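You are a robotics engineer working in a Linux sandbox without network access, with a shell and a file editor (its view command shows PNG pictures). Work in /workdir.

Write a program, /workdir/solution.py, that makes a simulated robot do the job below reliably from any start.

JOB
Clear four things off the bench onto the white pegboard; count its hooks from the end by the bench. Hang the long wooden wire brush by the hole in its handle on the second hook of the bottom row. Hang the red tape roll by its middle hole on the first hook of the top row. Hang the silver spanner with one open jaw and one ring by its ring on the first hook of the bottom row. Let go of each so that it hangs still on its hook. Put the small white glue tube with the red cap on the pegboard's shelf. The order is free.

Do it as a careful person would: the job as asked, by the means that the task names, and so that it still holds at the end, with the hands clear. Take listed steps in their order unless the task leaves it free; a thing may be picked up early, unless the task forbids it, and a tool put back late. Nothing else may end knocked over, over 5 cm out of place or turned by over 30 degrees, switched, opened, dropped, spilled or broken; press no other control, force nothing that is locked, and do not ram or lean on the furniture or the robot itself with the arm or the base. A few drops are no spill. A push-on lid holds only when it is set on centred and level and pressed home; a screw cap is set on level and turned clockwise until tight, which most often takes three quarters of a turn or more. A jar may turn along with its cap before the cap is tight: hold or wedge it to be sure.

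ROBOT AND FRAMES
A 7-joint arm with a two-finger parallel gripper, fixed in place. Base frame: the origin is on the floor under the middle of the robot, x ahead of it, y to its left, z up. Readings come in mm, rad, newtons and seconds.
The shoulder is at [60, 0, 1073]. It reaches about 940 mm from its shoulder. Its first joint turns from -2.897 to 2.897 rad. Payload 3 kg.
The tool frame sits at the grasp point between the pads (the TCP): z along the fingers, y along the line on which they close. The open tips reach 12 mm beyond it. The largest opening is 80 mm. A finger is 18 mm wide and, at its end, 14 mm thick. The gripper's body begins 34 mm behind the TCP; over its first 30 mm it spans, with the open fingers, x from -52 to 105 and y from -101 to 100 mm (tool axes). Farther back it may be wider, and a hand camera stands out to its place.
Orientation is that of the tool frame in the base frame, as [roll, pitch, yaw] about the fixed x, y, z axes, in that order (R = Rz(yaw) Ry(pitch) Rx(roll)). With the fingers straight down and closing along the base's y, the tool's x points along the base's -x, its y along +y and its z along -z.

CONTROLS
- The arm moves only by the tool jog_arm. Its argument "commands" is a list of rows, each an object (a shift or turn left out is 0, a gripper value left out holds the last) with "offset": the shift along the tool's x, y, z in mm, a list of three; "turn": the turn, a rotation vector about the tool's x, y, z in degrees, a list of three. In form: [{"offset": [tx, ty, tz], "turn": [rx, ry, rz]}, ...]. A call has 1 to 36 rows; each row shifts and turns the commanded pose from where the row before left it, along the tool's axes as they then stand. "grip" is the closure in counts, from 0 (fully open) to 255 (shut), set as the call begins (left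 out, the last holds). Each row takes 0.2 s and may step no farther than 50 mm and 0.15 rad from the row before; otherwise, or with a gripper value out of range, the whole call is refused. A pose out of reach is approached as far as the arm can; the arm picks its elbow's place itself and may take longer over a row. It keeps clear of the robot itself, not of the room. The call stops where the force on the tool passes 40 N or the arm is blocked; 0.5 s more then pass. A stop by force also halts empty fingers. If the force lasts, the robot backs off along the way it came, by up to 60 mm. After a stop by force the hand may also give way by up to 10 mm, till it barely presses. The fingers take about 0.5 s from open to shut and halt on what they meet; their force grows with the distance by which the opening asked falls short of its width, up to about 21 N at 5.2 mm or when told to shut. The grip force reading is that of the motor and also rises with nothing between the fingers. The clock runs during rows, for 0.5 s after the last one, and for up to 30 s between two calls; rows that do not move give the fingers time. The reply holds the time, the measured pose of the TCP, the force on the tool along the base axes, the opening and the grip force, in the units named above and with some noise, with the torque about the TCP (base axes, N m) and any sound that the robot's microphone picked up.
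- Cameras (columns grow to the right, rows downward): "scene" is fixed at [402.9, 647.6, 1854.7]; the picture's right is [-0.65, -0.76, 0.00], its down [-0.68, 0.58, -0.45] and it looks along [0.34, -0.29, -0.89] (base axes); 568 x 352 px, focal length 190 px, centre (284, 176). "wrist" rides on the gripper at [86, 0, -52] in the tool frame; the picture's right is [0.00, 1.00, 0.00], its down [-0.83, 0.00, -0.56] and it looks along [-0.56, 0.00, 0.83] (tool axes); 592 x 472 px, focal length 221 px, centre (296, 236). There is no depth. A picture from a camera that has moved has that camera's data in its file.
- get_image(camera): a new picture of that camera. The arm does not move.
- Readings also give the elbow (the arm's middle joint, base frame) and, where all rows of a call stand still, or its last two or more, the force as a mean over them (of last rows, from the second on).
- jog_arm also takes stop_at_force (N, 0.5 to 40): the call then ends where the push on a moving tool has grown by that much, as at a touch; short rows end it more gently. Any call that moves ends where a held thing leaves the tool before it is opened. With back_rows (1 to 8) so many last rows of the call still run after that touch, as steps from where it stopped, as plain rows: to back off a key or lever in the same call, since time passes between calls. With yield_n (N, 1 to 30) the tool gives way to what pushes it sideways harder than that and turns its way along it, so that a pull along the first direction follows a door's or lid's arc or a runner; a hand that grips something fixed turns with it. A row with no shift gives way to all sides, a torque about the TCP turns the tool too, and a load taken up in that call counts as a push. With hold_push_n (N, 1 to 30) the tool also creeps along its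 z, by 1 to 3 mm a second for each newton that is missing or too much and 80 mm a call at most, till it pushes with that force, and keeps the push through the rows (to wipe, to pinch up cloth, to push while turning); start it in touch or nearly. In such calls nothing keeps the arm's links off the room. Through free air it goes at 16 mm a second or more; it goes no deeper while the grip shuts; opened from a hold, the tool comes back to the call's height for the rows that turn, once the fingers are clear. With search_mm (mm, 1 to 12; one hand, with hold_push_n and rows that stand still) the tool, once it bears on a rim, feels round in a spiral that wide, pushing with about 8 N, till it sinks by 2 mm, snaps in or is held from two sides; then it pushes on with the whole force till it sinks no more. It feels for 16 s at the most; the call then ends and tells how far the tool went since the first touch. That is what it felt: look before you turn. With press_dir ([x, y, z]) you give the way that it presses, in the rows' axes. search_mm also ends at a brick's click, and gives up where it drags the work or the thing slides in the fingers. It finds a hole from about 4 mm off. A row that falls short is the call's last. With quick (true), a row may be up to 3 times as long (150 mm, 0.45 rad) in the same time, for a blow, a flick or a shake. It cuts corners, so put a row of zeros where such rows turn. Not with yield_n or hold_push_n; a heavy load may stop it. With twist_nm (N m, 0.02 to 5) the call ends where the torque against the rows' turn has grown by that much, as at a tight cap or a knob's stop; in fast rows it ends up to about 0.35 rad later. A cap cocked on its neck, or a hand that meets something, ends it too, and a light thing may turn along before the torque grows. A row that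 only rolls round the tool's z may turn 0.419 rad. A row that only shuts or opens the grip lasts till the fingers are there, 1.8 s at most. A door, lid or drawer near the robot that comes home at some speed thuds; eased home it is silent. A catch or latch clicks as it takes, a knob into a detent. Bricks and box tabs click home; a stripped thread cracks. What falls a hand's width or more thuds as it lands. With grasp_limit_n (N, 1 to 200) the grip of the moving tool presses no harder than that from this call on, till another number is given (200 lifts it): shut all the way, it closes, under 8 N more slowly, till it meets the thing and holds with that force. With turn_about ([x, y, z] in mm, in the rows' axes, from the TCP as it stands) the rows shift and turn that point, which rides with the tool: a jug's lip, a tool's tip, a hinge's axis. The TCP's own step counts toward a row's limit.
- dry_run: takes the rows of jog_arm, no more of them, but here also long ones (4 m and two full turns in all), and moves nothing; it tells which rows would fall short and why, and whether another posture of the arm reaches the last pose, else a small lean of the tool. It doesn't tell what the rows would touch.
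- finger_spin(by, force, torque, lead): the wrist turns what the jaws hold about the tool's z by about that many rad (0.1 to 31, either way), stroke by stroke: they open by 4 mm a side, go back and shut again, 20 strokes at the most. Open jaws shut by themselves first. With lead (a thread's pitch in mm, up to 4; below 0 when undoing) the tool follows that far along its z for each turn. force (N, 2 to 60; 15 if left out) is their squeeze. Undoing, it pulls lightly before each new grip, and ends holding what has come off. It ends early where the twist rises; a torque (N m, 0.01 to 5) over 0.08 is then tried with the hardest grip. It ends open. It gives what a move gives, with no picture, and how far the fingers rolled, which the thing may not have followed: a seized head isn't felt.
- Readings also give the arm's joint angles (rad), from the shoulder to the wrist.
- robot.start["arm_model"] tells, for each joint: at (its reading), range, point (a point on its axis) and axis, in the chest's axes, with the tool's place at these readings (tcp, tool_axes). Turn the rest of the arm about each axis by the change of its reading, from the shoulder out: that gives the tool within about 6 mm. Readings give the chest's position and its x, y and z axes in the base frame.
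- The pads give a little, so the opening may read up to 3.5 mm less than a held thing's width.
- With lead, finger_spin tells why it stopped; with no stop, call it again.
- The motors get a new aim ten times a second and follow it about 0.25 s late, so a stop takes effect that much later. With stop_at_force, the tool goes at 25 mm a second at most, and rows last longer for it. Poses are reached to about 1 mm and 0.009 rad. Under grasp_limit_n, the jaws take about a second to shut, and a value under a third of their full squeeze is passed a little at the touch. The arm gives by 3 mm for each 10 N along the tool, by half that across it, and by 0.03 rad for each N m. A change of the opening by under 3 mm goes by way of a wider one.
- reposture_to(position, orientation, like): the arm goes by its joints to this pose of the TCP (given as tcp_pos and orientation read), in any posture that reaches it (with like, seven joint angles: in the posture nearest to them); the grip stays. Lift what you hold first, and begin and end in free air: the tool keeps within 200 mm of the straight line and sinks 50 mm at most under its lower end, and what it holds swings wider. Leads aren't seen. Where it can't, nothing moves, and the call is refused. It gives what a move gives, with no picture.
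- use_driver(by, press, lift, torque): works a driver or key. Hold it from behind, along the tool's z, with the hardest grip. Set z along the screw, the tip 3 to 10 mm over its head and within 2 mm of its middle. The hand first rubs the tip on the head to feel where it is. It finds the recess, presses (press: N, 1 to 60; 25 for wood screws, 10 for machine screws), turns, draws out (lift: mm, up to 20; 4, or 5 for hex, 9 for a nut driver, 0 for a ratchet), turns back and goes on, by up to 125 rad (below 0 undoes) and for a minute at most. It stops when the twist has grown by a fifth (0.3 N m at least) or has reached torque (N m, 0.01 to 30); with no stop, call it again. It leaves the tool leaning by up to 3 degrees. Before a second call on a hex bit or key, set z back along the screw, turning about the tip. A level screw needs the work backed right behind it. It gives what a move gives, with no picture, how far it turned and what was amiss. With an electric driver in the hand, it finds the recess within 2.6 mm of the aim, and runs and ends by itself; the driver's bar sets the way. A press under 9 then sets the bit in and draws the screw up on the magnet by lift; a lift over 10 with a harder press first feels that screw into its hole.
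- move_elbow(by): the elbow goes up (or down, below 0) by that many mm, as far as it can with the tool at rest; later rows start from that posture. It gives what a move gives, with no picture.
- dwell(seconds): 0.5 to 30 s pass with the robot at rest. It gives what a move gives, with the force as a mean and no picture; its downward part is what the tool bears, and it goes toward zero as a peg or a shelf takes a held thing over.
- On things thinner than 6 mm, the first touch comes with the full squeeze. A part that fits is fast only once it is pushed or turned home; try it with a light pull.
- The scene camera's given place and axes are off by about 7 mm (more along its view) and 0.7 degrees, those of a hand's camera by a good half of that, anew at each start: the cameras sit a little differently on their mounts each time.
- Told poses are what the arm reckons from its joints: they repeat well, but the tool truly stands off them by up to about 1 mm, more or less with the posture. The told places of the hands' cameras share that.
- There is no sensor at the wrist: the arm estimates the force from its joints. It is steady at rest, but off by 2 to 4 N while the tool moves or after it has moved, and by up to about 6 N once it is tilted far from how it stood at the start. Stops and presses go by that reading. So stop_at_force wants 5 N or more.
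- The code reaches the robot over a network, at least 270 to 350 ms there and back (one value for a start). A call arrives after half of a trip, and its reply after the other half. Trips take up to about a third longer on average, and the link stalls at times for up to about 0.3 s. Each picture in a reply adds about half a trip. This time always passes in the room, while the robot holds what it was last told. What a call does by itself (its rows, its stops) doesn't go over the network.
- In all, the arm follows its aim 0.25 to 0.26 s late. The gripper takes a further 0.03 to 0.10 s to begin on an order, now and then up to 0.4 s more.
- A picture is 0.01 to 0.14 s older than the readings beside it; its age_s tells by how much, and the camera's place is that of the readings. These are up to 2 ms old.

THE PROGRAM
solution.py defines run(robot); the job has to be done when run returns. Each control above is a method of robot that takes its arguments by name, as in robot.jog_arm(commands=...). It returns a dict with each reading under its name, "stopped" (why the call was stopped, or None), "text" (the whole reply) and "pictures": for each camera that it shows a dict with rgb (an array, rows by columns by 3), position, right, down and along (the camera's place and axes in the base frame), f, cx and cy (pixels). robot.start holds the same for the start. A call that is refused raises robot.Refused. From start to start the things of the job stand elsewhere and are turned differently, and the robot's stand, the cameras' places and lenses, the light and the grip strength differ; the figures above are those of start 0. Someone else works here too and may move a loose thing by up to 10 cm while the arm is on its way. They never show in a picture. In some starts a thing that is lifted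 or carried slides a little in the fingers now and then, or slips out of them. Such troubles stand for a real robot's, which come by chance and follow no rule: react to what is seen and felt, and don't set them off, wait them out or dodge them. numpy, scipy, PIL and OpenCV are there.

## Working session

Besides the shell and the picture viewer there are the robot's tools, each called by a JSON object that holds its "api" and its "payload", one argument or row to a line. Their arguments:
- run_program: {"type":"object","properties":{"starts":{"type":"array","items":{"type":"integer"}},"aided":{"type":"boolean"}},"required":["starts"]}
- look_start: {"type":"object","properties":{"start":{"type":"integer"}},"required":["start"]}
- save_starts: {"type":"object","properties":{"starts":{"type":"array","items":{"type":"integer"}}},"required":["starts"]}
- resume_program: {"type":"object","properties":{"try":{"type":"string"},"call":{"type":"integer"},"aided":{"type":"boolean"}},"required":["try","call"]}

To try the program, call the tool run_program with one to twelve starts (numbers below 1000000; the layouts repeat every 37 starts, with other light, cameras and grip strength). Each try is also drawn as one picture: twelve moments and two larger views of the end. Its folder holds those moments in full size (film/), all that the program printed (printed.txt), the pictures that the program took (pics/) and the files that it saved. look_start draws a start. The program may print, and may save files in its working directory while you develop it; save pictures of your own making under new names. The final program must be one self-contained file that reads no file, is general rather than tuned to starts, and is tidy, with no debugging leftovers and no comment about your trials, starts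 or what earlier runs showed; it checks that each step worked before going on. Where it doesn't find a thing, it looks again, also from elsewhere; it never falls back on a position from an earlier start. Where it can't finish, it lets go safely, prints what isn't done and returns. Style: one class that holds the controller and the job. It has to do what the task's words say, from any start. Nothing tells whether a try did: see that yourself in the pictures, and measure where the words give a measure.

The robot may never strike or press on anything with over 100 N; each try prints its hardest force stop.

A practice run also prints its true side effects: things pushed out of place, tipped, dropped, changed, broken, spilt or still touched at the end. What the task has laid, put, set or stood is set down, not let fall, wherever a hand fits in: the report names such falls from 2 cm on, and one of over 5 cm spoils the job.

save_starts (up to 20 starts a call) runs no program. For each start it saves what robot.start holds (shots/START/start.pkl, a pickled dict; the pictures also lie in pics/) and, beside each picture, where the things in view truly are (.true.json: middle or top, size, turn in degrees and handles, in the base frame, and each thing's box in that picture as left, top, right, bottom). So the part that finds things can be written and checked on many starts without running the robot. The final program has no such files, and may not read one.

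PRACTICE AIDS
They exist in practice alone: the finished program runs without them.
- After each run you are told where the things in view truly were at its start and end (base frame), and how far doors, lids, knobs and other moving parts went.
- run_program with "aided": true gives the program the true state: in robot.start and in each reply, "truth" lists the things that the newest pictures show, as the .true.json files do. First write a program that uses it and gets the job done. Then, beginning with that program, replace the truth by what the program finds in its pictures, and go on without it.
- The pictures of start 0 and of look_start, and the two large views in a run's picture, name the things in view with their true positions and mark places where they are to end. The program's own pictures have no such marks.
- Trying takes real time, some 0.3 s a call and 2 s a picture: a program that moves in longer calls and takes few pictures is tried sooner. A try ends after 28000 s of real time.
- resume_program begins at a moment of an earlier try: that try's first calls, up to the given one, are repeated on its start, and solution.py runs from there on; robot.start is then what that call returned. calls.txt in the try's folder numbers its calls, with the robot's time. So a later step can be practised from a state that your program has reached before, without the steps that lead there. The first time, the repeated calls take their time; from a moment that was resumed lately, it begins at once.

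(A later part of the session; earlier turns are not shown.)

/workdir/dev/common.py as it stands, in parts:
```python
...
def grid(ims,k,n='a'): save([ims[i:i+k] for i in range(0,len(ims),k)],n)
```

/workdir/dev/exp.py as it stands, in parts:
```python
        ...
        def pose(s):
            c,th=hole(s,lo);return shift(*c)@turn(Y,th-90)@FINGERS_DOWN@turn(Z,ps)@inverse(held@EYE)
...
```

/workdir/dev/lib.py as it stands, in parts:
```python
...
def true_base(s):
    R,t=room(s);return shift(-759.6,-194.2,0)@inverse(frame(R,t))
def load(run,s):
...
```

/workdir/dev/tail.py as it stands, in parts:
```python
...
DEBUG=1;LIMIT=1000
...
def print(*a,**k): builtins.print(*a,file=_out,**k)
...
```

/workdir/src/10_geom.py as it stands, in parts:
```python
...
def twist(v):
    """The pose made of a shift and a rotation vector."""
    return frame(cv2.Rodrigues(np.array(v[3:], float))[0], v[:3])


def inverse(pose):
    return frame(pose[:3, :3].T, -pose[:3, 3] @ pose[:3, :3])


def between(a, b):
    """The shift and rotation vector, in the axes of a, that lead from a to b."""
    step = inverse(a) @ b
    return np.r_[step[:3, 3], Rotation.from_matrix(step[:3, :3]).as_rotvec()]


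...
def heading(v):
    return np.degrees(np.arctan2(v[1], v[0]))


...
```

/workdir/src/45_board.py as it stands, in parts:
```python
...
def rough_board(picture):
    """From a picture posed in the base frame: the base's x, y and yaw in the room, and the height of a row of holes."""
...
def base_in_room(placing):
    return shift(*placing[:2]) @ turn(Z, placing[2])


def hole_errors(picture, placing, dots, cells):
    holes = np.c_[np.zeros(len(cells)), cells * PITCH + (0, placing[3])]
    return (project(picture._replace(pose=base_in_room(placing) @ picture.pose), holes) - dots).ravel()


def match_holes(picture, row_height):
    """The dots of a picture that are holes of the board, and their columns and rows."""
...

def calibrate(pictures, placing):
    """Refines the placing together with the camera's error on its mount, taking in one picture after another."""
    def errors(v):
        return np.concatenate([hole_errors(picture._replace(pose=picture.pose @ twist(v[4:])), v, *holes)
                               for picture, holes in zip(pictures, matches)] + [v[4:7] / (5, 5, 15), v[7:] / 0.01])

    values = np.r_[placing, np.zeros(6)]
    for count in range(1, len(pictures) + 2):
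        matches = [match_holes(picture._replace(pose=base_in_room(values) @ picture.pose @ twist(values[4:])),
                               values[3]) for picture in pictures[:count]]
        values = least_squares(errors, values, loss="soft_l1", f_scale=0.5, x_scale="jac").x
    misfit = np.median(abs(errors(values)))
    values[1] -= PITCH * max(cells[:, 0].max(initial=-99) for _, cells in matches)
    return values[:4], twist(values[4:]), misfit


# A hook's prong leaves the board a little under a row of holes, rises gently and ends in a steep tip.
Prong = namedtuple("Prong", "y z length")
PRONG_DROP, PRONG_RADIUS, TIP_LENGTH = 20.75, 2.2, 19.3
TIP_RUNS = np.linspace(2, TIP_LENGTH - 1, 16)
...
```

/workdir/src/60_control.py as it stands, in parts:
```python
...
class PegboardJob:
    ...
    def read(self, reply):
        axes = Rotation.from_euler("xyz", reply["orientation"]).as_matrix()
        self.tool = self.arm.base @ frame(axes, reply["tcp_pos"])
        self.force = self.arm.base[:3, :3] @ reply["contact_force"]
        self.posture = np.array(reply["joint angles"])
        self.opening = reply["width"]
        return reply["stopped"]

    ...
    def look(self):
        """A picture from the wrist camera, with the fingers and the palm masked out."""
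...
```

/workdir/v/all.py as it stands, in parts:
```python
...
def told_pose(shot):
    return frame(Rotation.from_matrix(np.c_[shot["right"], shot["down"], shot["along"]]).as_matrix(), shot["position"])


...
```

```bash
cd /workdir && cat > dev/boards.py <<'EOF'
from lib import *
def board_pics(d):
    L=pickle.load(open(d+'/log.pkl','rb'))
    fs=sorted(glob.glob(d+'/pics/*wrist.png'),key=lambda f:int(f.split('/')[-1].split('_')[0]));fs=fs[len(fs)-len(L['log']):]
    class R: pass
    out={'find_board':[],'measure_board':[]}
    for f,o in zip(fs,L['log']):
        if o.get('why') not in out: continue
        m=json.load(open(f[:-3]+'json'));j=PegboardJob.__new__(PegboardJob);j.robot=R();j.mount=inverse(o['tool'])@told_pose(m);j.opening=o['opening'];j.tool=o['tool']
        j.robot.get_image=lambda camera:dict(pictures=dict(wrist=dict(rgb=np.array(Image.open(f).convert('RGB')),**m)))
        out[o['why']].append(j.look())
    return out['find_board'],out['measure_board'],L,j.mount
EOF
cat > dev/t21.py <<'EOF'
from boards import *
for d in sorted(glob.glob('/workdir/runs/0[23]*')):
    try: f,m,L,told=board_pics(d)
    except Exception as e: continue
    s=int(d.split('start')[1]);B=true_base(s)
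    if len(m)<3: continue
    r=rough_board(f[-1])
    print(d[14:],len(f),len(m),'mount',between(told,L['mount'])*(1,1,1,57,57,57),'rough',(r-[B[0,3],B[1,3],heading(B[:3,0]),0])[:3],round((r[3]-1521.2+12.7)%25.4-12.7,1))
EOF
python dev/t21.py
```

```text
020_start26 1 7 mount [-0.4   1.85 16.8  -0.22 -0.25 -0.01] rough [16.41 70.65 -0.25] -1.5
020_start27 1 8 mount [ 0.1  -0.14  6.74 -0.13  0.09 -0.24] rough [ 7.37 -3.36  0.25] -1.2
020_start7 1 7 mount [ 2.92  3.87 -0.82 -0.13 -0.12  0.29] rough [ 0.72 53.21 -0.21] -4.0
020_start8 1 8 mount [-0.92 -0.62 -4.04 -0.25 -0.02 -0.11] rough [ -4.33 148.41   0.12] -1.4
021_start10 1 8 mount [-1.82 -1.97  3.69  0.32  0.31  0.  ] rough [ 4.37 -6.72  0.68] 6.2
021_start23 1 8 mount [ 1.89  0.53  0.98  0.24 -0.33 -0.1 ] rough [-0.64 -3.08 -0.1 ] 1.2
021_start26 1 7 mount [-0.39  1.86 17.05 -0.2  -0.27 -0.02] rough [16.21 45.12 -0.25] -1.4
021_start3 1 8 mount [ 1.44 -1.78 -3.11  0.01 -0.26 -0.32] rough [-3.61 -5.14  0.05] 3.1
021_start4 1 8 mount [-3.3   5.11 -5.73  0.08 -0.23 -0.33] rough [-2.01 -8.89  0.26] -7.7
021_start5 1 8 mount [ 2.98  0.61 11.28 -0.13  0.18 -0.02] rough [10.65 -3.12  0.15] -0.9
021_start8 1 8 mount [-0.85 -0.07 -4.07 -0.22  0.06 -0.08] rough [ -4.27 123.13   0.11] -1.5
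021_start9 1 7 mount [ 2.77  0.42 -1.16  0.15 -0.03 -0.24] rough [-0.98 -1.44  0.16] -2.0
022_start9 1 6 mount [ 2.91  0.81 -1.14  0.14 -0.01 -0.21] rough [-0.94 -1.54  0.17] -1.9
024_start11 1 8 mount [-4.13  2.04 -3.   -0.16 -0.02 -0.28] rough [-4.04 -7.66  0.21] -5.0
024_start13 1 8 mount [ 0.46 -1.31 -4.82 -0.26 -0.09  0.14] rough [-3.95  0.97 -0.13] -2.3
024_start14 1 8 mount [ 0.07 -1.33 -1.84 -0.19  0.16  0.12] rough [-0.33 -0.11  0.07] -4.6
024_start15 1 8 mount [-0.06 -3.58  8.76  0.07  0.12 -0.11] rough [ 8.05 -2.78  0.24] 4.0
024_start16 1 8 mount [-3.05 -2.7   0.9   0.16  0.35 -0.16] rough [-0.6  -5.77  0.48] 5.6
024_start2 1 8 mount [-3.97 -1.45  9.57  0.23 -0.25 -0.12] rough [ 7.3  -5.47 -0.04] 3.8
024_start29 1 8 mount [ 0.78 -2.02 10.96  0.16 -0.52 -0.17] rough [10.06 -5.36 -0.21] 2.5
024_start30 1 8 mount [ 0.37  3.57 -5.3   0.54  0.09 -0.23] rough [ -7.67 124.34   0.02] -0.5
024_start31 1 8 mount [ 1.79 -1.42  7.79  0.24  0.22 -0.32] rough [ 7.64 -0.53  0.62] -0.2
024_start63 1 8 mount [ 3.1  -2.71  0.89  0.11  0.16 -0.34] rough [1.27 0.38 0.48] 1.5
025_start4 1 8 mount [-3.34  5.15 -5.55  0.1  -0.27 -0.34] rough [-2.06 -8.92  0.26] -7.6
026_start17 1 8 mount [ 4.02  1.77 -0.39  0.11  0.17  0.18] rough [1.23 3.3  0.03] -3.0
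026_start18 1 8 mount [-3.07  0.5  -2.04  0.08 -0.1   0.06] rough [-3.55  0.67 -0.16] 2.3
026_start19 1 8 mount [-8.15 -3.65  1.26  0.37 -0.05 -0.25] rough [-1.53 -9.78  0.13] 6.7
026_start20 1 8 mount [ 3.84 -0.58 -3.45 -0.02 -0.28 -0.  ] rough [-3.38  2.48 -0.31] -0.1
026_start21 1 8 mount [-5.03 -0.53 -6.18 -0.01 -0.29  0.12] rough [-6.96  1.   -0.44] -0.0
026_start22 1 8 mount [-0.59 -3.79 -6.67  0.16  0.21  0.32] rough [-5.53  6.79 -0.09] 2.8
026_start25 1 8 mount [-0.55  0.96  9.31  0.59  0.06 -0.  ] rough [ 7.59 -5.72  0.64] 2.6
026_start28 1 8 mount [-0.27  1.28 -1.24 -0.02 -0.41  0.14] rough [ 0.2   6.32 -0.5 ] -1.8
026_start31 1 8 mount [ 1.52 -1.4   7.96  0.22  0.24 -0.32] rough [ 7.66 -0.48  0.62] -0.1
026_start32 1 8 mount [ 4.89 -0.06 -3.02  0.19  0.19  0.15] rough [-4.18  1.86  0.2 ] 1.8
026_start33 1 8 mount [-1.01 -1.26 10.24  0.42  0.2   0.39] rough [ 9.18  0.45 -0.01] 5.3
026_start34 1 8 mount [ 2.88  4.53  1.43 -0.47  0.05  0.04] rough [ 0.86  8.14 -0.49] -8.2
027_start33 1 8 mount [-1.23 -1.33  9.39  0.33  0.23  0.37] rough [ 9.11  0.61 -0.02] 5.2
027_start35 1 8 mount [ 7.78  2.92 -1.27  0.13 -0.31  0.36] rough [ 0.89 11.16 -0.57] -2.7
027_start36 1 8 mount [-0.18  0.69  0.32  0.37  0.03 -0.13] rough [-1.49 -3.4   0.12] 3.4
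027_start38 1 8 mount [-2.67  3.53 -0.17 -0.12  0.06 -0.39] rough [ 0.12 -5.1   0.43] -3.9
027_start43 1 8 mount [-1.59  4.77  2.71  0.07 -0.17  0.51] rough [ 2.31  1.71 -0.57] -3.2
027_start44 1 8 mount [-0.29 -1.99 -4.71 -0.13  0.12  0.17] rough [-4.67 27.35  0.03] 1.0
027_start49 1 8 mount [ 1.71  3.68  5.    0.36 -0.2  -0.32] rough [ 4.11 -5.18  0.11] -1.4
027_start57 1 8 mount [ 2.56  3.42 -2.08 -0.23 -0.36  0.1 ] rough [-0.36  2.49 -0.35] -7.0
027_start61 1 16 mount [-3.61  8.03 -3.03 -0.07  0.05 -0.19] rough [ 2.99 -1.84 -0.03] -9.0
027_start64 1 8 mount [-1.72  1.16  7.63 -0.06 -0.23 -0.14] rough [ 7.68  1.92 -0.12] -1.8
027_start65 1 8 mount [-1.96 -0.11 -3.14  0.32  0.21  0.32] rough [-3.83 -0.56  0.04] 2.3
027_start68 1 8 mount [-1.84 -1.07  5.36  0.11 -0.22 -0.2 ] rough [ 5.44 -3.09  0.23] 1.1
028_start20 1 8 mount [ 4.07 -0.42 -3.83  0.08 -0.25  0.03] rough [-3.4   2.42 -0.31] -0.1
028_start21 1 8 mount [-5.18 -0.43 -6.17  0.06 -0.37  0.07] rough [-6.95  1.03 -0.44] -0.1
028_start29 1 8 mount [ 1.07 -2.15 10.98  0.16 -0.5  -0.23] rough [10.06 -5.36 -0.21] 2.5
028_start31 1 8 mount [ 1.66 -1.73  7.38  0.2   0.21 -0.34] rough [ 7.64 -0.53  0.62] -0.2
028_start33 1 8 mount [-1.12 -1.56  9.51  0.44  0.19  0.37] rough [9.1  0.14 0.  ] 5.2
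028_start35 1 8 mount [ 7.65  3.16 -1.41  0.11 -0.29  0.34] rough [ 0.89 11.16 -0.57] -2.7
028_start36 1 8 mount [-0.11  0.34  0.43  0.4   0.01 -0.11] rough [-1.49 -3.4   0.12] 3.4
028_start5 1 8 mount [ 3.04  0.82 10.69 -0.06  0.14 -0.03] rough [10.6  -3.1   0.15] -0.9
029_start20 1 8 mount [ 4.12 -0.75 -3.7   0.04 -0.32  0.01] rough [-3.4   2.42 -0.31] -0.1
029_start21 1 8 mount [-5.03 -0.68 -6.16  0.02 -0.3   0.07] rough [-6.97  0.98 -0.44] -0.1
029_start29 1 8 mount [ 0.75 -2.23 11.53  0.16 -0.46 -0.17] rough [10.16 -5.36 -0.21] 2.5
029_start31 1 8 mount [ 1.9  -1.38  7.67  0.25  0.21 -0.33] rough [ 7.64 -0.53  0.62] -0.2
029_start33 1 8 mount [-1.14 -0.89  9.52  0.42  0.16  0.33] rough [9.1  0.14 0.  ] 5.2
029_start35 1 8 mount [ 7.89  2.61 -1.07 -0.01 -0.26  0.37] rough [ 0.89 11.16 -0.57] -2.7
029_start36 1 8 mount [-0.03  0.25  0.8   0.38 -0.01 -0.07] rough [-1.49 -3.4   0.12] 3.4
029_start5 1 8 mount [ 3.23  0.84 11.04 -0.08  0.16 -0.02] rough [10.6  -3.1   0.15] -0.9
030_start21 1 8 mount [-4.59 -0.48 -6.6   0.11 -0.36  0.06] rough [-6.95  1.03 -0.44] -0.1
030_start24 1 8 mount [ 0.18 -1.57 -0.99 -0.33  0.05 -0.33] rough [ 0.73 -0.89  0.14] -2.0
030_start5 1 8 mount [ 2.92  0.73 10.62 -0.12  0.14 -0.04] rough [10.6  -3.1   0.15] -0.9
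030_start9 1 8 mount [ 2.59  0.28 -0.19  0.14 -0.01 -0.22] rough [-0.99 -1.61  0.17] -1.9
031_start100 1 8 mount [-1.77 -0.49 -0.39  0.14 -0.01 -0.13] rough [-2.7  21.64 -0.06] 1.1
031_start101 1 8 mount [ 2.28 -4.19  4.57  0.04  0.65 -0.22] rough [ 5.95 -4.36  0.79] 4.0
031_start102 1 24 mount [ 2.09  1.13  0.1  -0.    0.18 -0.04] rough [ 7.67 -2.81 -0.39] -2.3
031_start103 1 8 mount [-2.49 -0.92 -8.54 -0.25  0.01  0.11] rough [-7.67  2.08 -0.02] -1.5
031_start104 1 8 mount [-3.58  2.45  0.3  -0.45 -0.13 -0.14] rough [ -0.46 119.2    0.04] -4.7
031_start105 1 8 mount [-0.84  1.78  4.68 -0.21 -0.25 -0.23] rough [ 6.4   2.24 -0.24] -5.4
031_start106 1 8 mount [-4.6   0.14 -2.58 -0.36  0.04 -0.18] rough [ 2.46  4.34 -0.35] -5.1
031_start107 1 8 mount [-2.53  0.23  2.54  0.35 -0.11 -0.43] rough [ 1.45 -4.95  0.13] 2.7
031_start108 1 8 mount [ 1.2   0.17 -1.09 -0.12 -0.06  0.16] rough [-1.48  4.25 -0.2 ] -0.1
031_start109 1 8 mount [-1.2   0.44  0.05 -0.33  0.38  0.46] rough [ 1.78  8.09 -0.25] -4.8
031_start110 1 8 mount [ 4.51  4.42  7.39 -0.22  0.24 -0.1 ] rough [ 8.76 -3.69  0.4 ] -6.1
031_start111 1 8 mount [-0.04  1.02 -0.11 -0.24  0.14  0.04] rough [ 0.3  -2.62  0.14] -3.7
```

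```bash
cd /workdir && cat > dev/t22.py <<'EOF'
from boards import *
f,pictures,L,told=board_pics('/workdir/runs/031_start102');pictures=pictures[:8]
placing=rough_board(f[-1])
def errors(v):
    return np.concatenate([hole_errors(picture._replace(pose=picture.pose @ twist(v[4:])), v, *holes)
                           for picture, holes in zip(pictures, matches)] + [v[4:7] / (5, 5, 15), v[7:] / 0.01])
values = np.r_[placing, np.zeros(6)];print(values)
for count in range(1, len(pictures) + 2):
    matches = [match_holes(picture._replace(pose=base_in_room(values) @ picture.pose @ twist(values[4:])),
                           values[3]) for picture in pictures[:count]]
    e=[np.median(hole_errors(p._replace(pose=p.pose@twist(values[4:])),values,*h).reshape(-1,2),0) for p,h in zip(pictures,matches)]
    values = least_squares(errors, values, loss="soft_l1", f_scale=0.5, x_scale="jac").x
    print([len(m[0]) for m in matches],e[-1],values*np.r_[np.ones(7),57,57,57],np.median(abs(errors(values))))
grid([u8(p) for p in f+pictures[:5]],3)
EOF
python dev/t22.py; head -c 900 runs/027_start61/out.txt
```

```text
[-751.93 -197.01   -0.39 1569.68    0.      0.      0.      0.      0.      0.  ]
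[306] [4.61 1.4 ] [-751.53 -193.75   -0.24 1567.91   -0.      0.     -0.      0.02   -0.01    0.12] 0.17585887089817476
[306, 318] [2.8 0.6] [-761.04 -198.53    0.2  1568.29    1.13    0.22   10.27    0.21   -0.47    0.09] 0.24372454803796018
[306, 318, 355] [-0.52  0.61] [-758.51 -192.33   -0.19 1577.17   -1.78    8.6     7.89    0.02   -0.1     0.12] 0.24947408513389746
[306, 318, 355, 161] [ 4.33 -5.83] [-760.64 -194.09   -0.04 1570.67   -1.86    1.74    9.14   -0.02   -0.17    0.13] 0.2838513363347914
[306, 318, 355, 272, 325] [-0.41 -0.37] [-760.76 -193.7    -0.05 1570.4    -2.19    2.12    9.48    0.09   -0.17    0.16] 0.26077444679185646
[306, 318, 355, 272, 345, 345] [-0.67  0.7 ] [-760.87 -194.     -0.01 1570.52   -2.33    2.64    9.61    0.14   -0.18    0.19] 0.3013021501706703
[306, 318, 355, 272, 346, 345, 330] [-0.1   0.34] [-760.82 -194.11    0.   1570.66   -2.25    2.91    9.59    0.16   -0.19    0.18] 0.29161456055293655
[306, 318, 355, 272, 346, 345, 330, 350] [-0.01 -0.23] [-760.83 -194.17    0.   1570.58   -2.26    3.02    9.57    0.19   -0.2     0.19] 0.283408738633824
[306, 318, 355, 272, 346, 345, 330, 350] [-0.05 -0.17] [-760.83 -194.17    0.   1570.58   -2.26    3.02    9.57    0.19   -0.2     0.19] 0.283408738633824
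<0@2> <1@7> <2@12> <3@20> <4@27> <5@35> <6@40> <7@45> <8@50> 1298/-64:1.15 1298/-88:0.90 1298/-330:1.30 1501/-76:1.76 1501/-254:1.56 board [-808.25 -195.41   44.99 1318.54] [-1.98  6.19 -1.86 -0.   -0.   -0.  ] 0.5069085112801588 [ -64.4  1297.79   49.75  -87.5  1297.79   50.5  -330.2  1297.79   75.5   -76.2  1500.99   86.25 -254.   1500.99   86.25]
<9@56> <10@61> <11@69> <12@75> <13@83> <14@88> <15@93> <16@98> 1298/-65:1.18 1298/-87:0.79 1298/-330:1.48 1501/-76:1.65 1501/-254:1.54 board [-808.16 -195.49   45.01 1318.66] [-2.08  6.08 -1.76 -0.   -0.   -0.  ] 0.4885780171330083 [ -65.1  1297.91   50.    -86.8  1297.91   50.25 -330.2  1297.91   75.75  -76.2  1501.11   86.25 -254.   1501.11   86.  ]
<17@104> <18@108> <19@111> glue tube 0.77/0.91 0.23/0.44 tape roll 0.69/0.78 0.68/0.78 wire brush 0.78/0.68 0.63/0.54 spanner 0.78/0.58 0.77/0.77 
take glue tube [-374.81  395.76] [  9.     0.  
```

View /workdir/v/a.png

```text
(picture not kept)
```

```bash
cd /workdir && cat > dev/t23.py <<'EOF'
from lib import *
for d in sys.argv[1:]:
    d='/workdir/runs/'+d
    L=pickle.load(open(d+'/log.pkl','rb'))
    fs=sorted(glob.glob(d+'/pics/*wrist.png'),key=lambda f:int(f.split('/')[-1].split('_')[0]));fs=fs[len(fs)-len(L['log']):]
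    M=[inverse(o['tool'])@told_pose(json.load(open(f[:-3]+'json'))) for f,o in zip(fs,L['log'])]
    for k,(m,o,f) in enumerate(list(zip(M,L['log'],fs))[:14]): print(k,o['why'],m[:3,3],between(M[0],m)*(1,1,1,57,57,57),json.load(open(f[:-3]+'json'))['age_s'])
    print(L['mount'][:3,3])
    print([ (c[0],list(c[2]) if isinstance(c[2],dict) else c[2]) for c in L['calls'][2:3]])
EOF
python dev/t23.py 031_start102 027_start61; cat runs/031_start102/pics/000_wrist.json
```

```text
0 find_board [ 85.61   0.81 -51.36] [0. 0. 0. 0. 0. 0.] 0.053
1 measure_board [ 85.79   0.54 -50.91] [-0.27 -0.4   0.27 -0.06 -0.04  0.12] 0.04
2 measure_board [ 85.63  -0.09 -51.16] [-0.9  -0.13  0.15 -0.03 -0.07  0.1 ] 0.033
3 measure_board [ 86.33   1.42 -51.11] [ 0.61 -0.73 -0.2   0.02 -0.14  0.05] 0.033
4 measure_board [ 87.76  -0.13 -51.29] [-0.93 -1.81 -1.15  0.06 -0.23  0.03] 0.026
5 measure_board [ 86.68  -1.14 -51.31] [-1.95 -0.91 -0.56 -0.03 -0.26  0.04] 0.03
6 measure_board [ 86.56  -0.68 -50.73] [-1.48 -1.14 -0.01  0.01 -0.24  0.06] 0.042
7 measure_board [ 86.5  -1.2 -50.9] [-2.   -0.99 -0.12  0.04 -0.04  0.02] 0.045
8 measure_board [ 86.67  -0.99 -50.93] [-1.79 -1.12 -0.24  0.02 -0.24  0.  ] 0.032
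9 measure_board [ 85.79   0.5  -51.15] [-0.31 -0.26  0.08 -0.02 -0.06  0.1 ] 0.04
10 measure_board [ 85.63  -0.16 -50.58] [-0.97 -0.46  0.63 -0.11 -0.14  0.04] 0.04
11 measure_board [ 86.41   1.15 -51.41] [ 0.35 -0.63 -0.48  0.06 -0.04  0.07] 0.041
12 measure_board [ 87.34  -0.19 -51.32] [-1.   -1.45 -0.94  0.05 -0.25  0.05] 0.028
13 measure_board [ 86.89  -1.01 -51.16] [-1.81 -1.17 -0.56 -0.03 -0.14  0.02] 0.024
[ 85.41   1.08 -51.93]
[('get_image', ['stopped', 'taken', 'truth'])]
0 find_board [ 87.08  -0.94 -51.58] [0. 0. 0. 0. 0. 0.] 0.103
1 measure_board [ 86.08  -0.5  -50.6 ] [ 0.44  0.27  1.37  0.2  -0.07 -0.15] 0.104
2 measure_board [ 86.87  -1.39 -50.87] [-0.45 -0.23  0.7   0.1  -0.07 -0.1 ] 0.094
3 measure_board [ 86.34   0.18 -50.58] [ 1.12  0.04  1.24  0.21 -0.02 -0.17] 0.108
4 measure_board [ 87.44   0.3  -50.18] [ 1.24 -1.1   0.95  0.11 -0.14 -0.23] 0.102
5 measure_board [ 87.42   0.38 -50.15] [ 1.32 -1.09  0.98  0.01 -0.25 -0.26] 0.092
6 measure_board [ 87.48   0.6  -50.21] [ 1.54 -1.11  0.9   0.07 -0.13 -0.15] 0.11
7 measure_board [ 87.32   0.66 -50.18] [ 1.6  -1.    1.02  0.01 -0.08 -0.19] 0.1
8 measure_board [ 87.82   0.12 -50.16] [ 1.06 -1.42  0.75 -0.04 -0.08 -0.17] 0.081
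9 measure_board [ 86.    -0.47 -50.47] [ 0.47  0.26  1.52  0.17  0.   -0.11] 0.112
10 measure_board [ 86.52  -1.45 -50.77] [-0.5   0.    0.98  0.1  -0.02 -0.1 ] 0.086
11 measure_board [ 86.21   0.43 -50.54] [ 1.37  0.13  1.35  0.18 -0.02 -0.17] 0.103
12 measure_board [ 87.16   0.44 -50.2 ] [ 1.38 -0.85  1.09  0.15 -0.12 -0.24] 0.105
13 measure_board [ 87.36  -0.37 -50.08] [ 0.57 -1.08  1.08 -0.01 -0.14 -0.17] 0.103
[ 82.41  -3.52 -56.87]
[('get_image', ['stopped', 'taken', 'truth'])]
{"position": [479.4, -92.9, 1357.8], "right": [0.0019, 1.0, 0.0041], "down": [0.8276, -0.0038, 0.5614], "along": [0.5614, 0.0024, -0.8276], "f": 221.0, "cx": 296.0, "cy": 236.0, "age_s": 0.055}
```

```bash
cd /workdir && cat > dev/boards.py <<'EOF'
from lib import *
def board_pics(d,told=False):
    L=pickle.load(open(d+'/log.pkl','rb'))
    fs=sorted(glob.glob(d+'/pics/*wrist.png'),key=lambda f:int(f.split('/')[-1].split('_')[0]));f0=fs[0];fs=fs[len(fs)-len(L['log']):]
    class R: pass
    out={'find_board':[],'measure_board':[]};M=None
    for f,o in zip(fs,L['log']):
        if o.get('why') not in out: continue
        m=json.load(open(f[:-3]+'json'));j=PegboardJob.__new__(PegboardJob);j.robot=R()
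        if told or M is None: M=inverse(o['tool'])@told_pose(m)
        j.mount=M;j.opening=o['opening'];j.tool=o['tool']
        j.robot.get_image=lambda camera:dict(pictures=dict(wrist=dict(rgb=np.array(Image.open(f).convert('RGB')),**m)))
        out[o['why']].append(j.look())
    return out['find_board'],out['measure_board'],L,j.mount
EOF
cat > dev/t21.py <<'EOF'
from boards import *
for d in sorted(glob.glob('/workdir/runs/027*')+glob.glob('/workdir/runs/031*')):
    s=int(d.split('start')[1]);B=true_base(s);r=None
    for told in (0,1):
        f,m,L,_=board_pics(d,told)
        if r is None: r=rough_board(f[-1])
        p,e,mis=calibrate(m[:8],r)
        print(d[14:] if not told else '|',f'{mis:.2f}',between(np.eye(4),e)[:3].round(1),(p-[B[0,3],B[1,3],heading(B[:3,0]),0])[:2].round(1),round((p[3]-1521.2+12.7)%25.4-12.7,1),end=' ')
    print()
EOF
timeout 550 python dev/t21.py
```

```text
027_start33 0.18 [ 0.1 -0.9  9.8] [0.1 0.2] -0.5 | 0.17 [-0.5 -1.   8.7] [ 1.1 -0.5] -0.2 
027_start35 0.17 [ 5.1  2.7 -0.9] [ 0.1 -0.2] -0.6 | 0.15 [ 6.2  2.9 -1.4] [-0.2 -1.4] -0.3 
027_start36 0.18 [-0.3 -0.8  0.1] [0.1 0.4] -1.1 | 0.18 [-0.4 -0.7  1.4] [-1.5  0.5] -0.8 
027_start38 0.18 [-0.2  1.9  0.1] [ 0.7 -0.7] -0.8 | 0.15 [-1.3  3.   0.2] [0.7 0.2] -0.3 
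027_start43 0.17 [-3.1  3.5  3. ] [ 0.  -0.5] -0.4 | 0.16 [-2.3  4.   3. ] [-1.1 -0.5] 0.1 
027_start44 0.20 [ 0.1 -2.4 -5.3] [ 0.2 -0.5] -0.7 | 0.15 [-0.1 -2.5 -4. ] [-1.1  0.2] -0.5 
027_start49 0.19 [-0.4  2.6  5.3] [ 0.6 -0.8] -0.7 | 0.17 [0.8 3.7 4.8] [ 0.5 -1.2] -0.7 
027_start57 0.18 [ 0.7  2.5 -1.6] [ 0.1 -0.4] -0.6 | 0.16 [ 1.6  2.9 -2. ] [-0.5 -1.3] -0.6 
027_start61 0.51 [-2.4  7.  -1.8] [ 2.2 -1.5] 0.5 | 0.48 [-3.3  7.  -1.5] [ 0.7 -1.1] 0.4 
027_start64 0.19 [-0.9 -0.2  8.2] [ 0.3 -0.4] -0.6 | 0.15 [-2.   0.2  8.7] [-1.   0.1] -0.5 
027_start65 0.19 [-3.4 -1.3 -3.1] [ 0.3 -0.2] -0.5 | 0.16 [-2.8 -0.9 -2.5] [-0.9 -0.7] -0.5 
027_start68 0.17 [-0.1 -2.1  5.5] [ 0.8 -0.9] -0.6 | 0.15 [-1.1 -1.7  6.1] [-0.   0.3] -0.5 
031_start100 0.21 [-3.4  0.1 -0.7] [-0.7  0.3] -0.2 | 0.20 [-2.8  0.1 -1.8] [ 0.5 -1.3] 0.1 
031_start101 0.23 [ 0.  -4.6  3.3] [ 0.9 -1.2] -0.2 | 0.20 [ 1.2 -4.6  4.5] [ 0.5 -1.6] 0.1 
031_start102 0.56 [-4.8 16.9  5.9] [5.7 8.7] 12.7 | 0.28 [-2.3  3.   9.6] [-1.2  0. ] -1.4 
031_start103 0.19 [-0.6 -1.8 -8.6] [ 0.4 -0.2] 0.2 | 0.18 [-1.6 -1.8 -7.5] [-0.6  0.8] 0.0 
031_start104 0.17 [-5.9  1.2  0.7] [-0.2  0.1] -0.5 | 0.16 [-4.7  1.7  0.8] [-0.9 -1.5] -0.2 
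031_start105 0.17 [-0.6  2.1  5.7] [0.7 0.2] -0.2 | 0.14 [-0.1  2.4  3.6] [ 2.3 -0.3] -0.1 
031_start106 0.21 [-2.  -0.4 -1.2] [0.5 0.9] -1.0 | 0.16 [-3.4 -0.1 -2.8] [1.3 0.7] -0.9 
031_start107 0.22 [-0.1  0.3  2.6] [ 1.  -0.9] 0.5 | 0.24 [-1.2  0.7  2.2] [1.8 0.7] 0.5 
031_start108 0.18 [ 1.1 -0.6 -1.8] [ 0.5 -0. ] -0.8 | 0.19 [ 0.8 -0.3 -1.2] [ 0.2 -1.2] -0.5 
031_start109 0.18 [1.  0.8 0.8] [ 0.3 -0.9] -0.4 | 0.15 [ 0.   0.6 -0.4] [1.1 0.8] 0.0 
031_start110 0.22 [1.6 3.4 7.6] [0.4 0.4] -0.3 | 0.15 [2.6 4.1 8.1] [-0.7 -1.7] -0.6 
031_start111 0.22 [-1.3  1.4  0.8] [-0.1 -0.2] -0.7 | 0.15 [-0.7  1.7 -1.1] [ 0.8 -1.7] -0.1 
```

```bash
cd /workdir && cat > dev/t22.py <<'EOF'
from boards import *
for d in ('027_start61','031_start102','031_start107','031_start104'):
  f,pictures,L,told=board_pics('/workdir/runs/'+d,1);pictures=pictures[:8]
  placing=rough_board(f[-1])
  def errors(v):
    return np.concatenate([hole_errors(picture._replace(pose=picture.pose @ twist(v[4:])), v, *holes)
                           for picture, holes in zip(pictures, matches)] + [v[4:7] / (5, 5, 15), v[7:] / 0.01])
  values = np.r_[placing, np.zeros(6)];print(d,values)
  for count in range(1, len(pictures) + 2):
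    matches = [match_holes(picture._replace(pose=base_in_room(values) @ picture.pose @ twist(values[4:])),
                           values[3]) for picture in pictures[:count]]
    values = least_squares(errors, values, loss="soft_l1", f_scale=0.5, x_scale="jac").x
    if d[:3]=='027': print(len(matches[-1][0]),values*np.r_[np.ones(7),57,57,57],np.median(abs(errors(values))))
  for p,h in zip(pictures,matches):
    g=lambda w: hole_errors(p._replace(pose=p.pose@twist(values[4:])@twist(w[:6]),f=p.f*(1+w[6:].sum())),values,*h)
    a=least_squares(g,np.zeros(6),loss='soft_l1',f_scale=.5,x_scale='jac');b=least_squares(g,np.zeros(7),loss='soft_l1',f_scale=.5,x_scale='jac')
    print(' ',len(h[0]),np.median(abs(g(np.zeros(6)))).round(2),a.x*(1,1,1,57,57,57),np.median(abs(a.fun)).round(2),(b.x[6]*100).round(2),np.median(abs(b.fun)).round(2))
EOF
python dev/t22.py
```

```text
027_start61 [-807.45 -195.72   44.97 1334.35    0.      0.      0.      0.      0.      0.  ]
282 [-812.35 -199.01   45.01 1338.12   -0.      0.      0.     -0.32    0.01   -0.21] 0.1639538789449091
262 [-808.21 -176.83   43.84 1337.77  -10.8    -0.35   -3.93   -0.39    1.09   -0.17] 0.1946549797349526
247 [-806.95 -185.79   44.51 1347.45   -7.96   10.15   -4.38   -0.23    0.42   -0.21] 0.21715620399687463
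192 [-809.49 -197.28   45.02 1343.14   -1.26    6.32   -1.81   -0.14   -0.11   -0.25] 0.3577880171209955
177 [-809.28 -195.91   44.97 1343.21   -1.97    6.48   -1.81   -0.13   -0.1    -0.25] 0.4102183056434683
283 [-809.64 -195.03   44.97 1343.15   -3.22    6.61   -1.72   -0.11   -0.03   -0.21] 0.3424826602995097
342 [-809.77 -194.82   44.98 1343.51   -3.5     7.07   -1.59   -0.08   -0.03   -0.23] 0.4971910424222159
270 [-809.76 -195.01   44.99 1343.77   -3.32    6.97   -1.55   -0.13   -0.06   -0.25] 0.48482556655709264
270 [-809.76 -195.01   44.99 1343.77   -3.32    6.97   -1.55   -0.13   -0.06   -0.25] 0.48482556655709264
  315 0.24 [-0.32 -1.16 -0.68 -0.19  0.06  0.04] 0.17 -4.4 0.17
  292 0.35 [ 0.49 -0.68 -0.72 -0.15 -0.15 -0.16] 0.15 0.04 0.15
  247 0.62 [-0.27 -1.05 -0.69  0.01  0.17  0.06] 0.13 0.24 0.13
  192 1.75 [ 0.85  0.94 -0.1  -0.1   0.3   0.2 ] 0.16 -0.35 0.17
  177 0.57 [-0.43 -0.75 -0.66  0.04  0.15 -0.03] 0.13 0.25 0.13
  283 0.42 [-0.36 -0.31 -0.79  0.1   0.06 -0.01] 0.14 0.38 0.15
  342 0.66 [-1.27  0.08  0.06 -0.13  0.03 -0.04] 0.15 -0.07 0.15
  270 0.29 [-0.41  0.02  0.28 -0.12  0.1  -0.09] 0.14 0.07 0.14
031_start102 [-751.93 -197.01   -0.39 1569.68    0.      0.      0.      0.      0.      0.  ]
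  306 0.23 [ 0.53 -1.07 -0.11 -0.17 -0.06 -0.09] 0.18 -6.46 0.17
  318 0.49 [-0.08 -1.1   0.43  0.03 -0.01 -0.02] 0.14 -0.19 0.14
  355 0.38 [-0.41 -0.94 -0.38 -0.3   0.05  0.09] 0.11 0.15 0.11
  272 0.26 [-0.39  0.45 -0.32  0.08  0.14  0.11] 0.15 -0.16 0.14
  346 0.29 [ 0.21  0.73 -0.83  0.2  -0.04  0.08] 0.12 0.19 0.12
  345 0.34 [-0.21  0.84 -0.18  0.02 -0.04 -0.07] 0.13 0.12 0.13
  330 0.22 [ 0.19  0.51  0.06  0.02 -0.04 -0.05] 0.16 0.03 0.16
  350 0.21 [ 0.64  0.77 -0.71  0.17 -0.14  0.05] 0.14 0.19 0.14
031_start107 [-758.15 -249.15    0.13 1422.3     0.      0.      0.      0.      0.      0.  ]
  312 0.24 [ 0.06 -0.37  0.02 -0.1  -0.06  0.01] 0.17 -4.79 0.17
  327 0.3 [ 0.56 -0.4  -0.19  0.04 -0.07  0.02] 0.14 -0.15 0.14
  317 0.19 [ 0.14 -0.43 -0.01 -0.11  0.01  0.05] 0.11 0.18 0.11
  271 0.34 [ 0.25 -0.13  0.2   0.04  0.06  0.01] 0.14 -0.17 0.14
  334 0.21 [ 0.14 -0.12 -0.08  0.06 -0.01  0.03] 0.11 0.13 0.12
  334 0.32 [ 0.1   0.07 -0.09 -0.09 -0.05 -0.02] 0.14 0.12 0.14
  321 0.31 [-0.03 -0.14 -0.01 -0.12 -0.04 -0.04] 0.15 0.03 0.15
  355 0.16 [ 0.19 -0.06 -0.29  0.01 -0.04 -0.04] 0.14 0.14 0.14
031_start104 [-610.06 -275.      0.04 1414.89    0.      0.      0.      0.      0.      0.  ]
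  387 0.17 [ 0.01  0.28  0.04  0.05 -0.01  0.  ] 0.17 -2.33 0.17
  346 0.14 [-0.12  0.13  0.07  0.02  0.03  0.02] 0.13 -0.18 0.13
  347 0.14 [ 0.05  0.29  0.21  0.06  0.   -0.03] 0.13 0.09 0.13
  212 0.15 [ 0.34  0.08 -0.03  0.01 -0.02 -0.04] 0.13 0.03 0.13
  283 0.17 [-0.22 -0.03 -0.18 -0.   -0.01 -0.02] 0.14 0.3 0.14
  393 0.18 [ 0.13 -0.01 -0.13 -0.03 -0.01  0.02] 0.13 0.25 0.13
  401 0.19 [ 0.17 -0.34  0.16 -0.02 -0.01 -0.  ] 0.15 0.06 0.15
  377 0.15 [-0.    0.04 -0.07 -0.01  0.   -0.02] 0.14 0.14 0.15
```

```bash
cd /workdir && python - <<'EOF'
s=open('src/45_board.py').read()
a=s.index('def calibrate');b=s.index('    misfit = np.median')
s=s[:a]+'''def calibrate(pictures, placing):
    """Refines the placing together with the camera's error on its mount.

    As one hole looks like the next, all pictures but the first may slide along the board in the early rounds.
    """
    def errors(v):
        slides = loose * np.r_[0, 0, v[10:]].reshape(-1, 2)
        return np.concatenate([hole_errors(picture._replace(pose=picture.pose @ twist(v[4:10])), v, dots, cells + slide)
                               for picture, (dots, cells), slide in zip(pictures, matches, slides)]
                              + [v[4:7] / (5, 5, 15), v[7:10] / 0.01, v[10:]])

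    values = np.r_[placing, np.zeros(4 + 2 * len(pictures))]
    for loose in (1, 1, 0, 0):
        matches = [match_holes(picture._replace(pose=base_in_room(values) @ picture.pose @ twist(values[4:10])),
                               values[3]) for picture in pictures]
        for loss in ("linear", "soft_l1"):
            values = least_squares(errors, values, loss=loss, x_scale="jac").x
        if DEBUG > 1: print([len(m[0]) for m in matches], values[:10], np.median(abs(errors(values))), (values[10:] + .5) % 1 - .5)
'''+s[b:].replace('twist(values[4:]), misfit','twist(values[4:10]), misfit')
open('src/45_board.py','w').write(s)
EOF
cat > dev/t21.py <<'EOF'
from boards import *
import time,lib
rng=np.random.default_rng(int(sys.argv[2]))
for d in sorted(glob.glob('/workdir/runs/'+sys.argv[1])):
    s=int(d.split('start')[1]);B=true_base(s)
    f,m,L,_=board_pics(d);m=m[:8];print(d[14:],end=' ')
    for k in range(int(sys.argv[3])):
        lib.DEBUG=2*(len(sys.argv)>4)
        E=np.eye(4) if k==0 else e0@twist(rng.normal(size=6)*(6,6,12,.009,.009,.009))
        r=rough_board(f[-1]._replace(pose=f[-1].pose@E))
        t=time.time();p,e,mis=calibrate([q._replace(pose=q.pose@E) for q in m],r)
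        if k==0: e0=e;print(f'{time.time()-t:.1f}s',between(np.eye(4),e)[:3].round(1),end=' ')
        print(f'| {mis:.2f}',(p-[B[0,3],B[1,3],heading(B[:3,0]),0])[:2].round(1),round((p[3]-1521.2+12.7)%25.4-12.7,1),end=' ')
    print()
EOF
python dev/t21.py 027_start61 0 1 v; python dev/t21.py 031_start102 0 1 v; (timeout 500 python dev/t21.py '031*' 0 4 > v/o1.txt & timeout 500 python dev/t21.py '027*' 1 4 > v/o2.txt; wait; cat v/o1.txt v/o2.txt)
```

```text
027_start61 [314, 291, 208, 80, 154, 161, 159, 232] [-806.28 -195.57   44.99 1344.9    -2.17    7.33   -4.04   -0.     -0.     -0.01] 0.1884724809166869 [-0.01 -0.03 -0.01  0.05  0.09 -0.1   0.01 -0.06 -0.04 -0.08 -0.06  0.01  0.02  0.01]
[327, 292, 247, 192, 173, 282, 340, 270] [-806.8  -195.48   44.99 1344.92   -2.33    7.37   -3.48   -0.     -0.     -0.01] 0.19165686302308416 [ 0.   -0.03 -0.03  0.05  0.07 -0.12  0.   -0.07 -0.03 -0.1  -0.05  0.    0.02  0.  ]
[327, 292, 247, 192, 173, 282, 340, 270] [-808.35 -195.46   44.99 1343.86   -2.41    6.9    -1.71   -0.     -0.     -0.01] 0.5152579000352944 [0. 0. 0. 0. 0. 0. 0. 0. 0. 0. 0. 0. 0. 0.]
[327, 292, 247, 192, 173, 282, 340, 270] [-808.35 -195.46   44.99 1343.86   -2.41    6.9    -1.71   -0.     -0.     -0.01] 0.5152594830621524 [0. 0. 0. 0. 0. 0. 0. 0. 0. 0. 0. 0. 0. 0.]
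1.5s [-2.4  6.9 -1.7] | 0.52 [ 2.1 -1.6] 0.5 
031_start102 [306, 318, 295, 271, 258, 330, 316, 253] [-758.45 -193.68    0.07 1570.88   -3.31    3.18    7.47    0.     -0.01    0.  ] 0.18381698719679207 [-0.01  0.04  0.05 -0.02  0.03 -0.04  0.02 -0.03 -0.01  0.    0.03 -0.01  0.02 -0.04]
[306, 318, 352, 272, 346, 350, 328, 345] [-758.39 -193.79    0.09 1570.9    -3.28    3.24    7.39    0.     -0.01    0.  ] 0.1886084577831184 [-0.01  0.05  0.05 -0.02  0.04 -0.04  0.03 -0.03  0.   -0.    0.05 -0.01  0.03 -0.04]
[306, 318, 352, 272, 346, 350, 328, 350] [-759.36 -194.17    0.08 1570.49   -3.01    2.56    8.33    0.     -0.01    0.  ] 0.30488509712646916 [0. 0. 0. 0. 0. 0. 0. 0. 0. 0. 0. 0. 0. 0.]
[306, 318, 352, 272, 346, 350, 328, 350] [-759.36 -194.17    0.08 1570.49   -3.01    2.56    8.33    0.     -0.01    0.  ] 0.3048853522911479 [0. 0. 0. 0. 0. 0. 0. 0. 0. 0. 0. 0. 0. 0.]
1.6s [-3.   2.6  8.3] | 0.30 [0.2 0. ] -1.5 
031_start100 2.2s [-3.4  0.1 -0.7] | 0.21 [-0.7  0.3] -0.2 | 0.21 [-0.7  0.3] -0.2 | 0.21 [-0.7  0.3] -0.2 | 0.21 [-0.7  0.3] -0.2 
031_start101 1.1s [ 0.  -4.6  3.3] | 0.23 [ 0.9 -1.3] -0.2 | 0.23 [ 0.9 -1.3] -0.2 | 0.23 [ 0.9 -1.3] -0.2 | 0.23 [ 0.9 -1.3] -0.2 
031_start102 1.1s [-3.   2.6  8.3] | 0.30 [0.2 0. ] -1.5 | 0.30 [0.2 0. ] -1.5 | 0.30 [0.2 0. ] -1.5 | 0.30 [0.2 0. ] -1.5 
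031_start103 1.1s [-0.6 -1.8 -8.6] | 0.18 [ 0.4 -0.2] 0.2 | 0.18 [ 0.4 -0.2] 0.2 | 0.18 [ 0.4 -0.2] 0.2 | 0.18 [ 0.4 -0.2] 0.2 
031_start104 1.5s [-5.9  1.2  0.7] | 0.17 [-0.2  0.1] -0.5 | 0.17 [-0.2  0.1] -0.5 | 0.17 [-0.2  0.1] -0.5 | 0.17 [-0.2  0.1] -0.5 
031_start105 1.4s [-0.6  2.1  5.7] | 0.17 [0.7 0.2] -0.3 | 0.17 [0.7 0.2] -0.3 | 0.17 [0.7 0.2] -0.3 | 0.17 [0.7 0.2] -0.3 
031_start106 1.5s [-2.  -0.4 -1.2] | 0.21 [0.5 0.9] -1.0 | 0.21 [0.5 0.9] -1.0 | 0.21 [0.5 0.9] -1.0 | 0.21 [0.5 0.9] -1.0 
031_start107 1.3s [-0.1  0.3  2.6] | 0.22 [ 1.  -0.9] 0.5 | 0.22 [ 1.  -0.9] 0.5 | 0.22 [ 1.  -0.9] 0.5 | 0.22 [ 1.  -0.9] 0.5 
031_start108 1.1s [ 1.1 -0.6 -1.7] | 0.18 [ 0.5 -0. ] -0.8 | 0.18 [ 0.5 -0. ] -0.8 | 0.18 [ 0.5 -0. ] -0.8 | 0.18 [ 0.5 -0. ] -0.8 
031_start109 1.1s [1.  0.8 0.8] | 0.18 [ 0.3 -0.9] -0.4 | 0.18 [ 0.3 -0.9] -0.4 | 0.18 [ 0.3 -0.9] -0.4 | 0.18 [ 0.3 -0.9] -0.4 
031_start110 1.3s [1.6 3.3 7.6] | 0.22 [0.4 0.5] -0.3 | 0.22 [0.4 0.5] -0.3 | 0.22 [0.4 0.5] -0.3 | 0.22 [0.4 0.5] -0.3 
031_start111 1.1s [-1.3  1.4  0.8] | 0.22 [-0.1 -0.2] -0.7 | 0.22 [-0.1 -0.2] -0.7 | 0.22 [-0.1 -0.2] -0.7 | 0.22 [-0.1 -0.2] -0.7 
027_start33 1.7s [ 0.1 -0.9  9.9] | 0.18 [0.1 0.2] -0.5 | 0.18 [0.1 0.2] -0.5 | 0.18 [0.1 0.2] -0.5 | 0.18 [0.1 0.2] -0.5 
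027_start35 1.1s [ 5.   2.7 -0.9] | 0.17 [ 0.1 -0.2] -0.6 | 0.17 [ 0.1 -0.2] -0.6 | 0.17 [ 0.1 -0.2] -0.6 | 0.17 [ 0.1 -0.2] -0.6 
027_start36 1.1s [-0.3 -0.8  0.2] | 0.18 [0.1 0.4] -1.1 | 0.18 [0.1 0.4] -1.1 | 0.18 [0.1 0.4] -1.1 | 0.18 [0.1 0.4] -1.1 
027_start38 1.1s [-0.2  1.9  0.1] | 0.18 [ 0.7 -0.7] -0.8 | 0.18 [ 0.7 -0.7] -0.8 | 0.18 [ 0.7 -0.7] -0.8 | 0.18 [ 0.7 -0.7] -0.8 
027_start43 1.2s [-3.2  3.5  3. ] | 0.17 [ 0.  -0.5] -0.4 | 0.17 [ 0.  -0.5] -0.4 | 0.17 [ 0.  -0.5] -0.4 | 0.17 [ 0.  -0.5] -0.4 
027_start44 1.5s [ 0.1 -2.4 -5.3] | 0.20 [ 0.2 -0.5] -0.7 | 0.20 [ 0.2 -0.5] -0.7 | 0.20 [ 0.2 -0.5] -0.7 | 0.20 [ 0.2 -0.5] -0.7 
027_start49 1.5s [-0.4  2.6  5.3] | 0.19 [ 0.5 -0.8] -0.7 | 0.19 [ 0.5 -0.8] -0.7 | 0.19 [ 0.5 -0.8] -0.7 | 0.19 [ 0.5 -0.8] -0.7 
027_start57 1.3s [ 0.7  2.5 -1.6] | 0.18 [ 0.1 -0.4] -0.6 | 0.18 [ 0.1 -0.4] -0.6 | 0.18 [ 0.1 -0.4] -0.6 | 0.18 [ 0.1 -0.4] -0.6 
027_start61 1.2s [-2.4  6.9 -1.7] | 0.52 [ 2.1 -1.6] 0.5 | 0.52 [ 2.1 -1.6] 0.5 | 0.52 [ 2.1 -1.6] 0.5 | 0.52 [ 2.1 -1.6] 0.5 
027_start64 1.2s [-0.9 -0.2  8.2] | 0.19 [ 0.3 -0.4] -0.6 | 0.19 [ 0.3 -0.4] -0.6 | 0.19 [ 0.3 -0.4] -0.6 | 0.19 [ 0.3 -0.4] -0.6 
027_start65 1.5s [-3.4 -1.3 -3.1] | 0.20 [ 0.3 -0.2] -0.5 | 0.20 [ 0.3 -0.2] -0.5 | 0.20 [ 0.3 -0.2] -0.5 | 0.20 [ 0.3 -0.2] -0.5 
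027_start68 1.1s [-0.1 -2.1  5.5] | 0.17 [ 0.8 -0.9] -0.6 | 0.17 [ 0.8 -0.9] -0.6 | 0.17 [ 0.8 -0.9] -0.6 | 0.17 [ 0.8 -0.9] -0.6 
```

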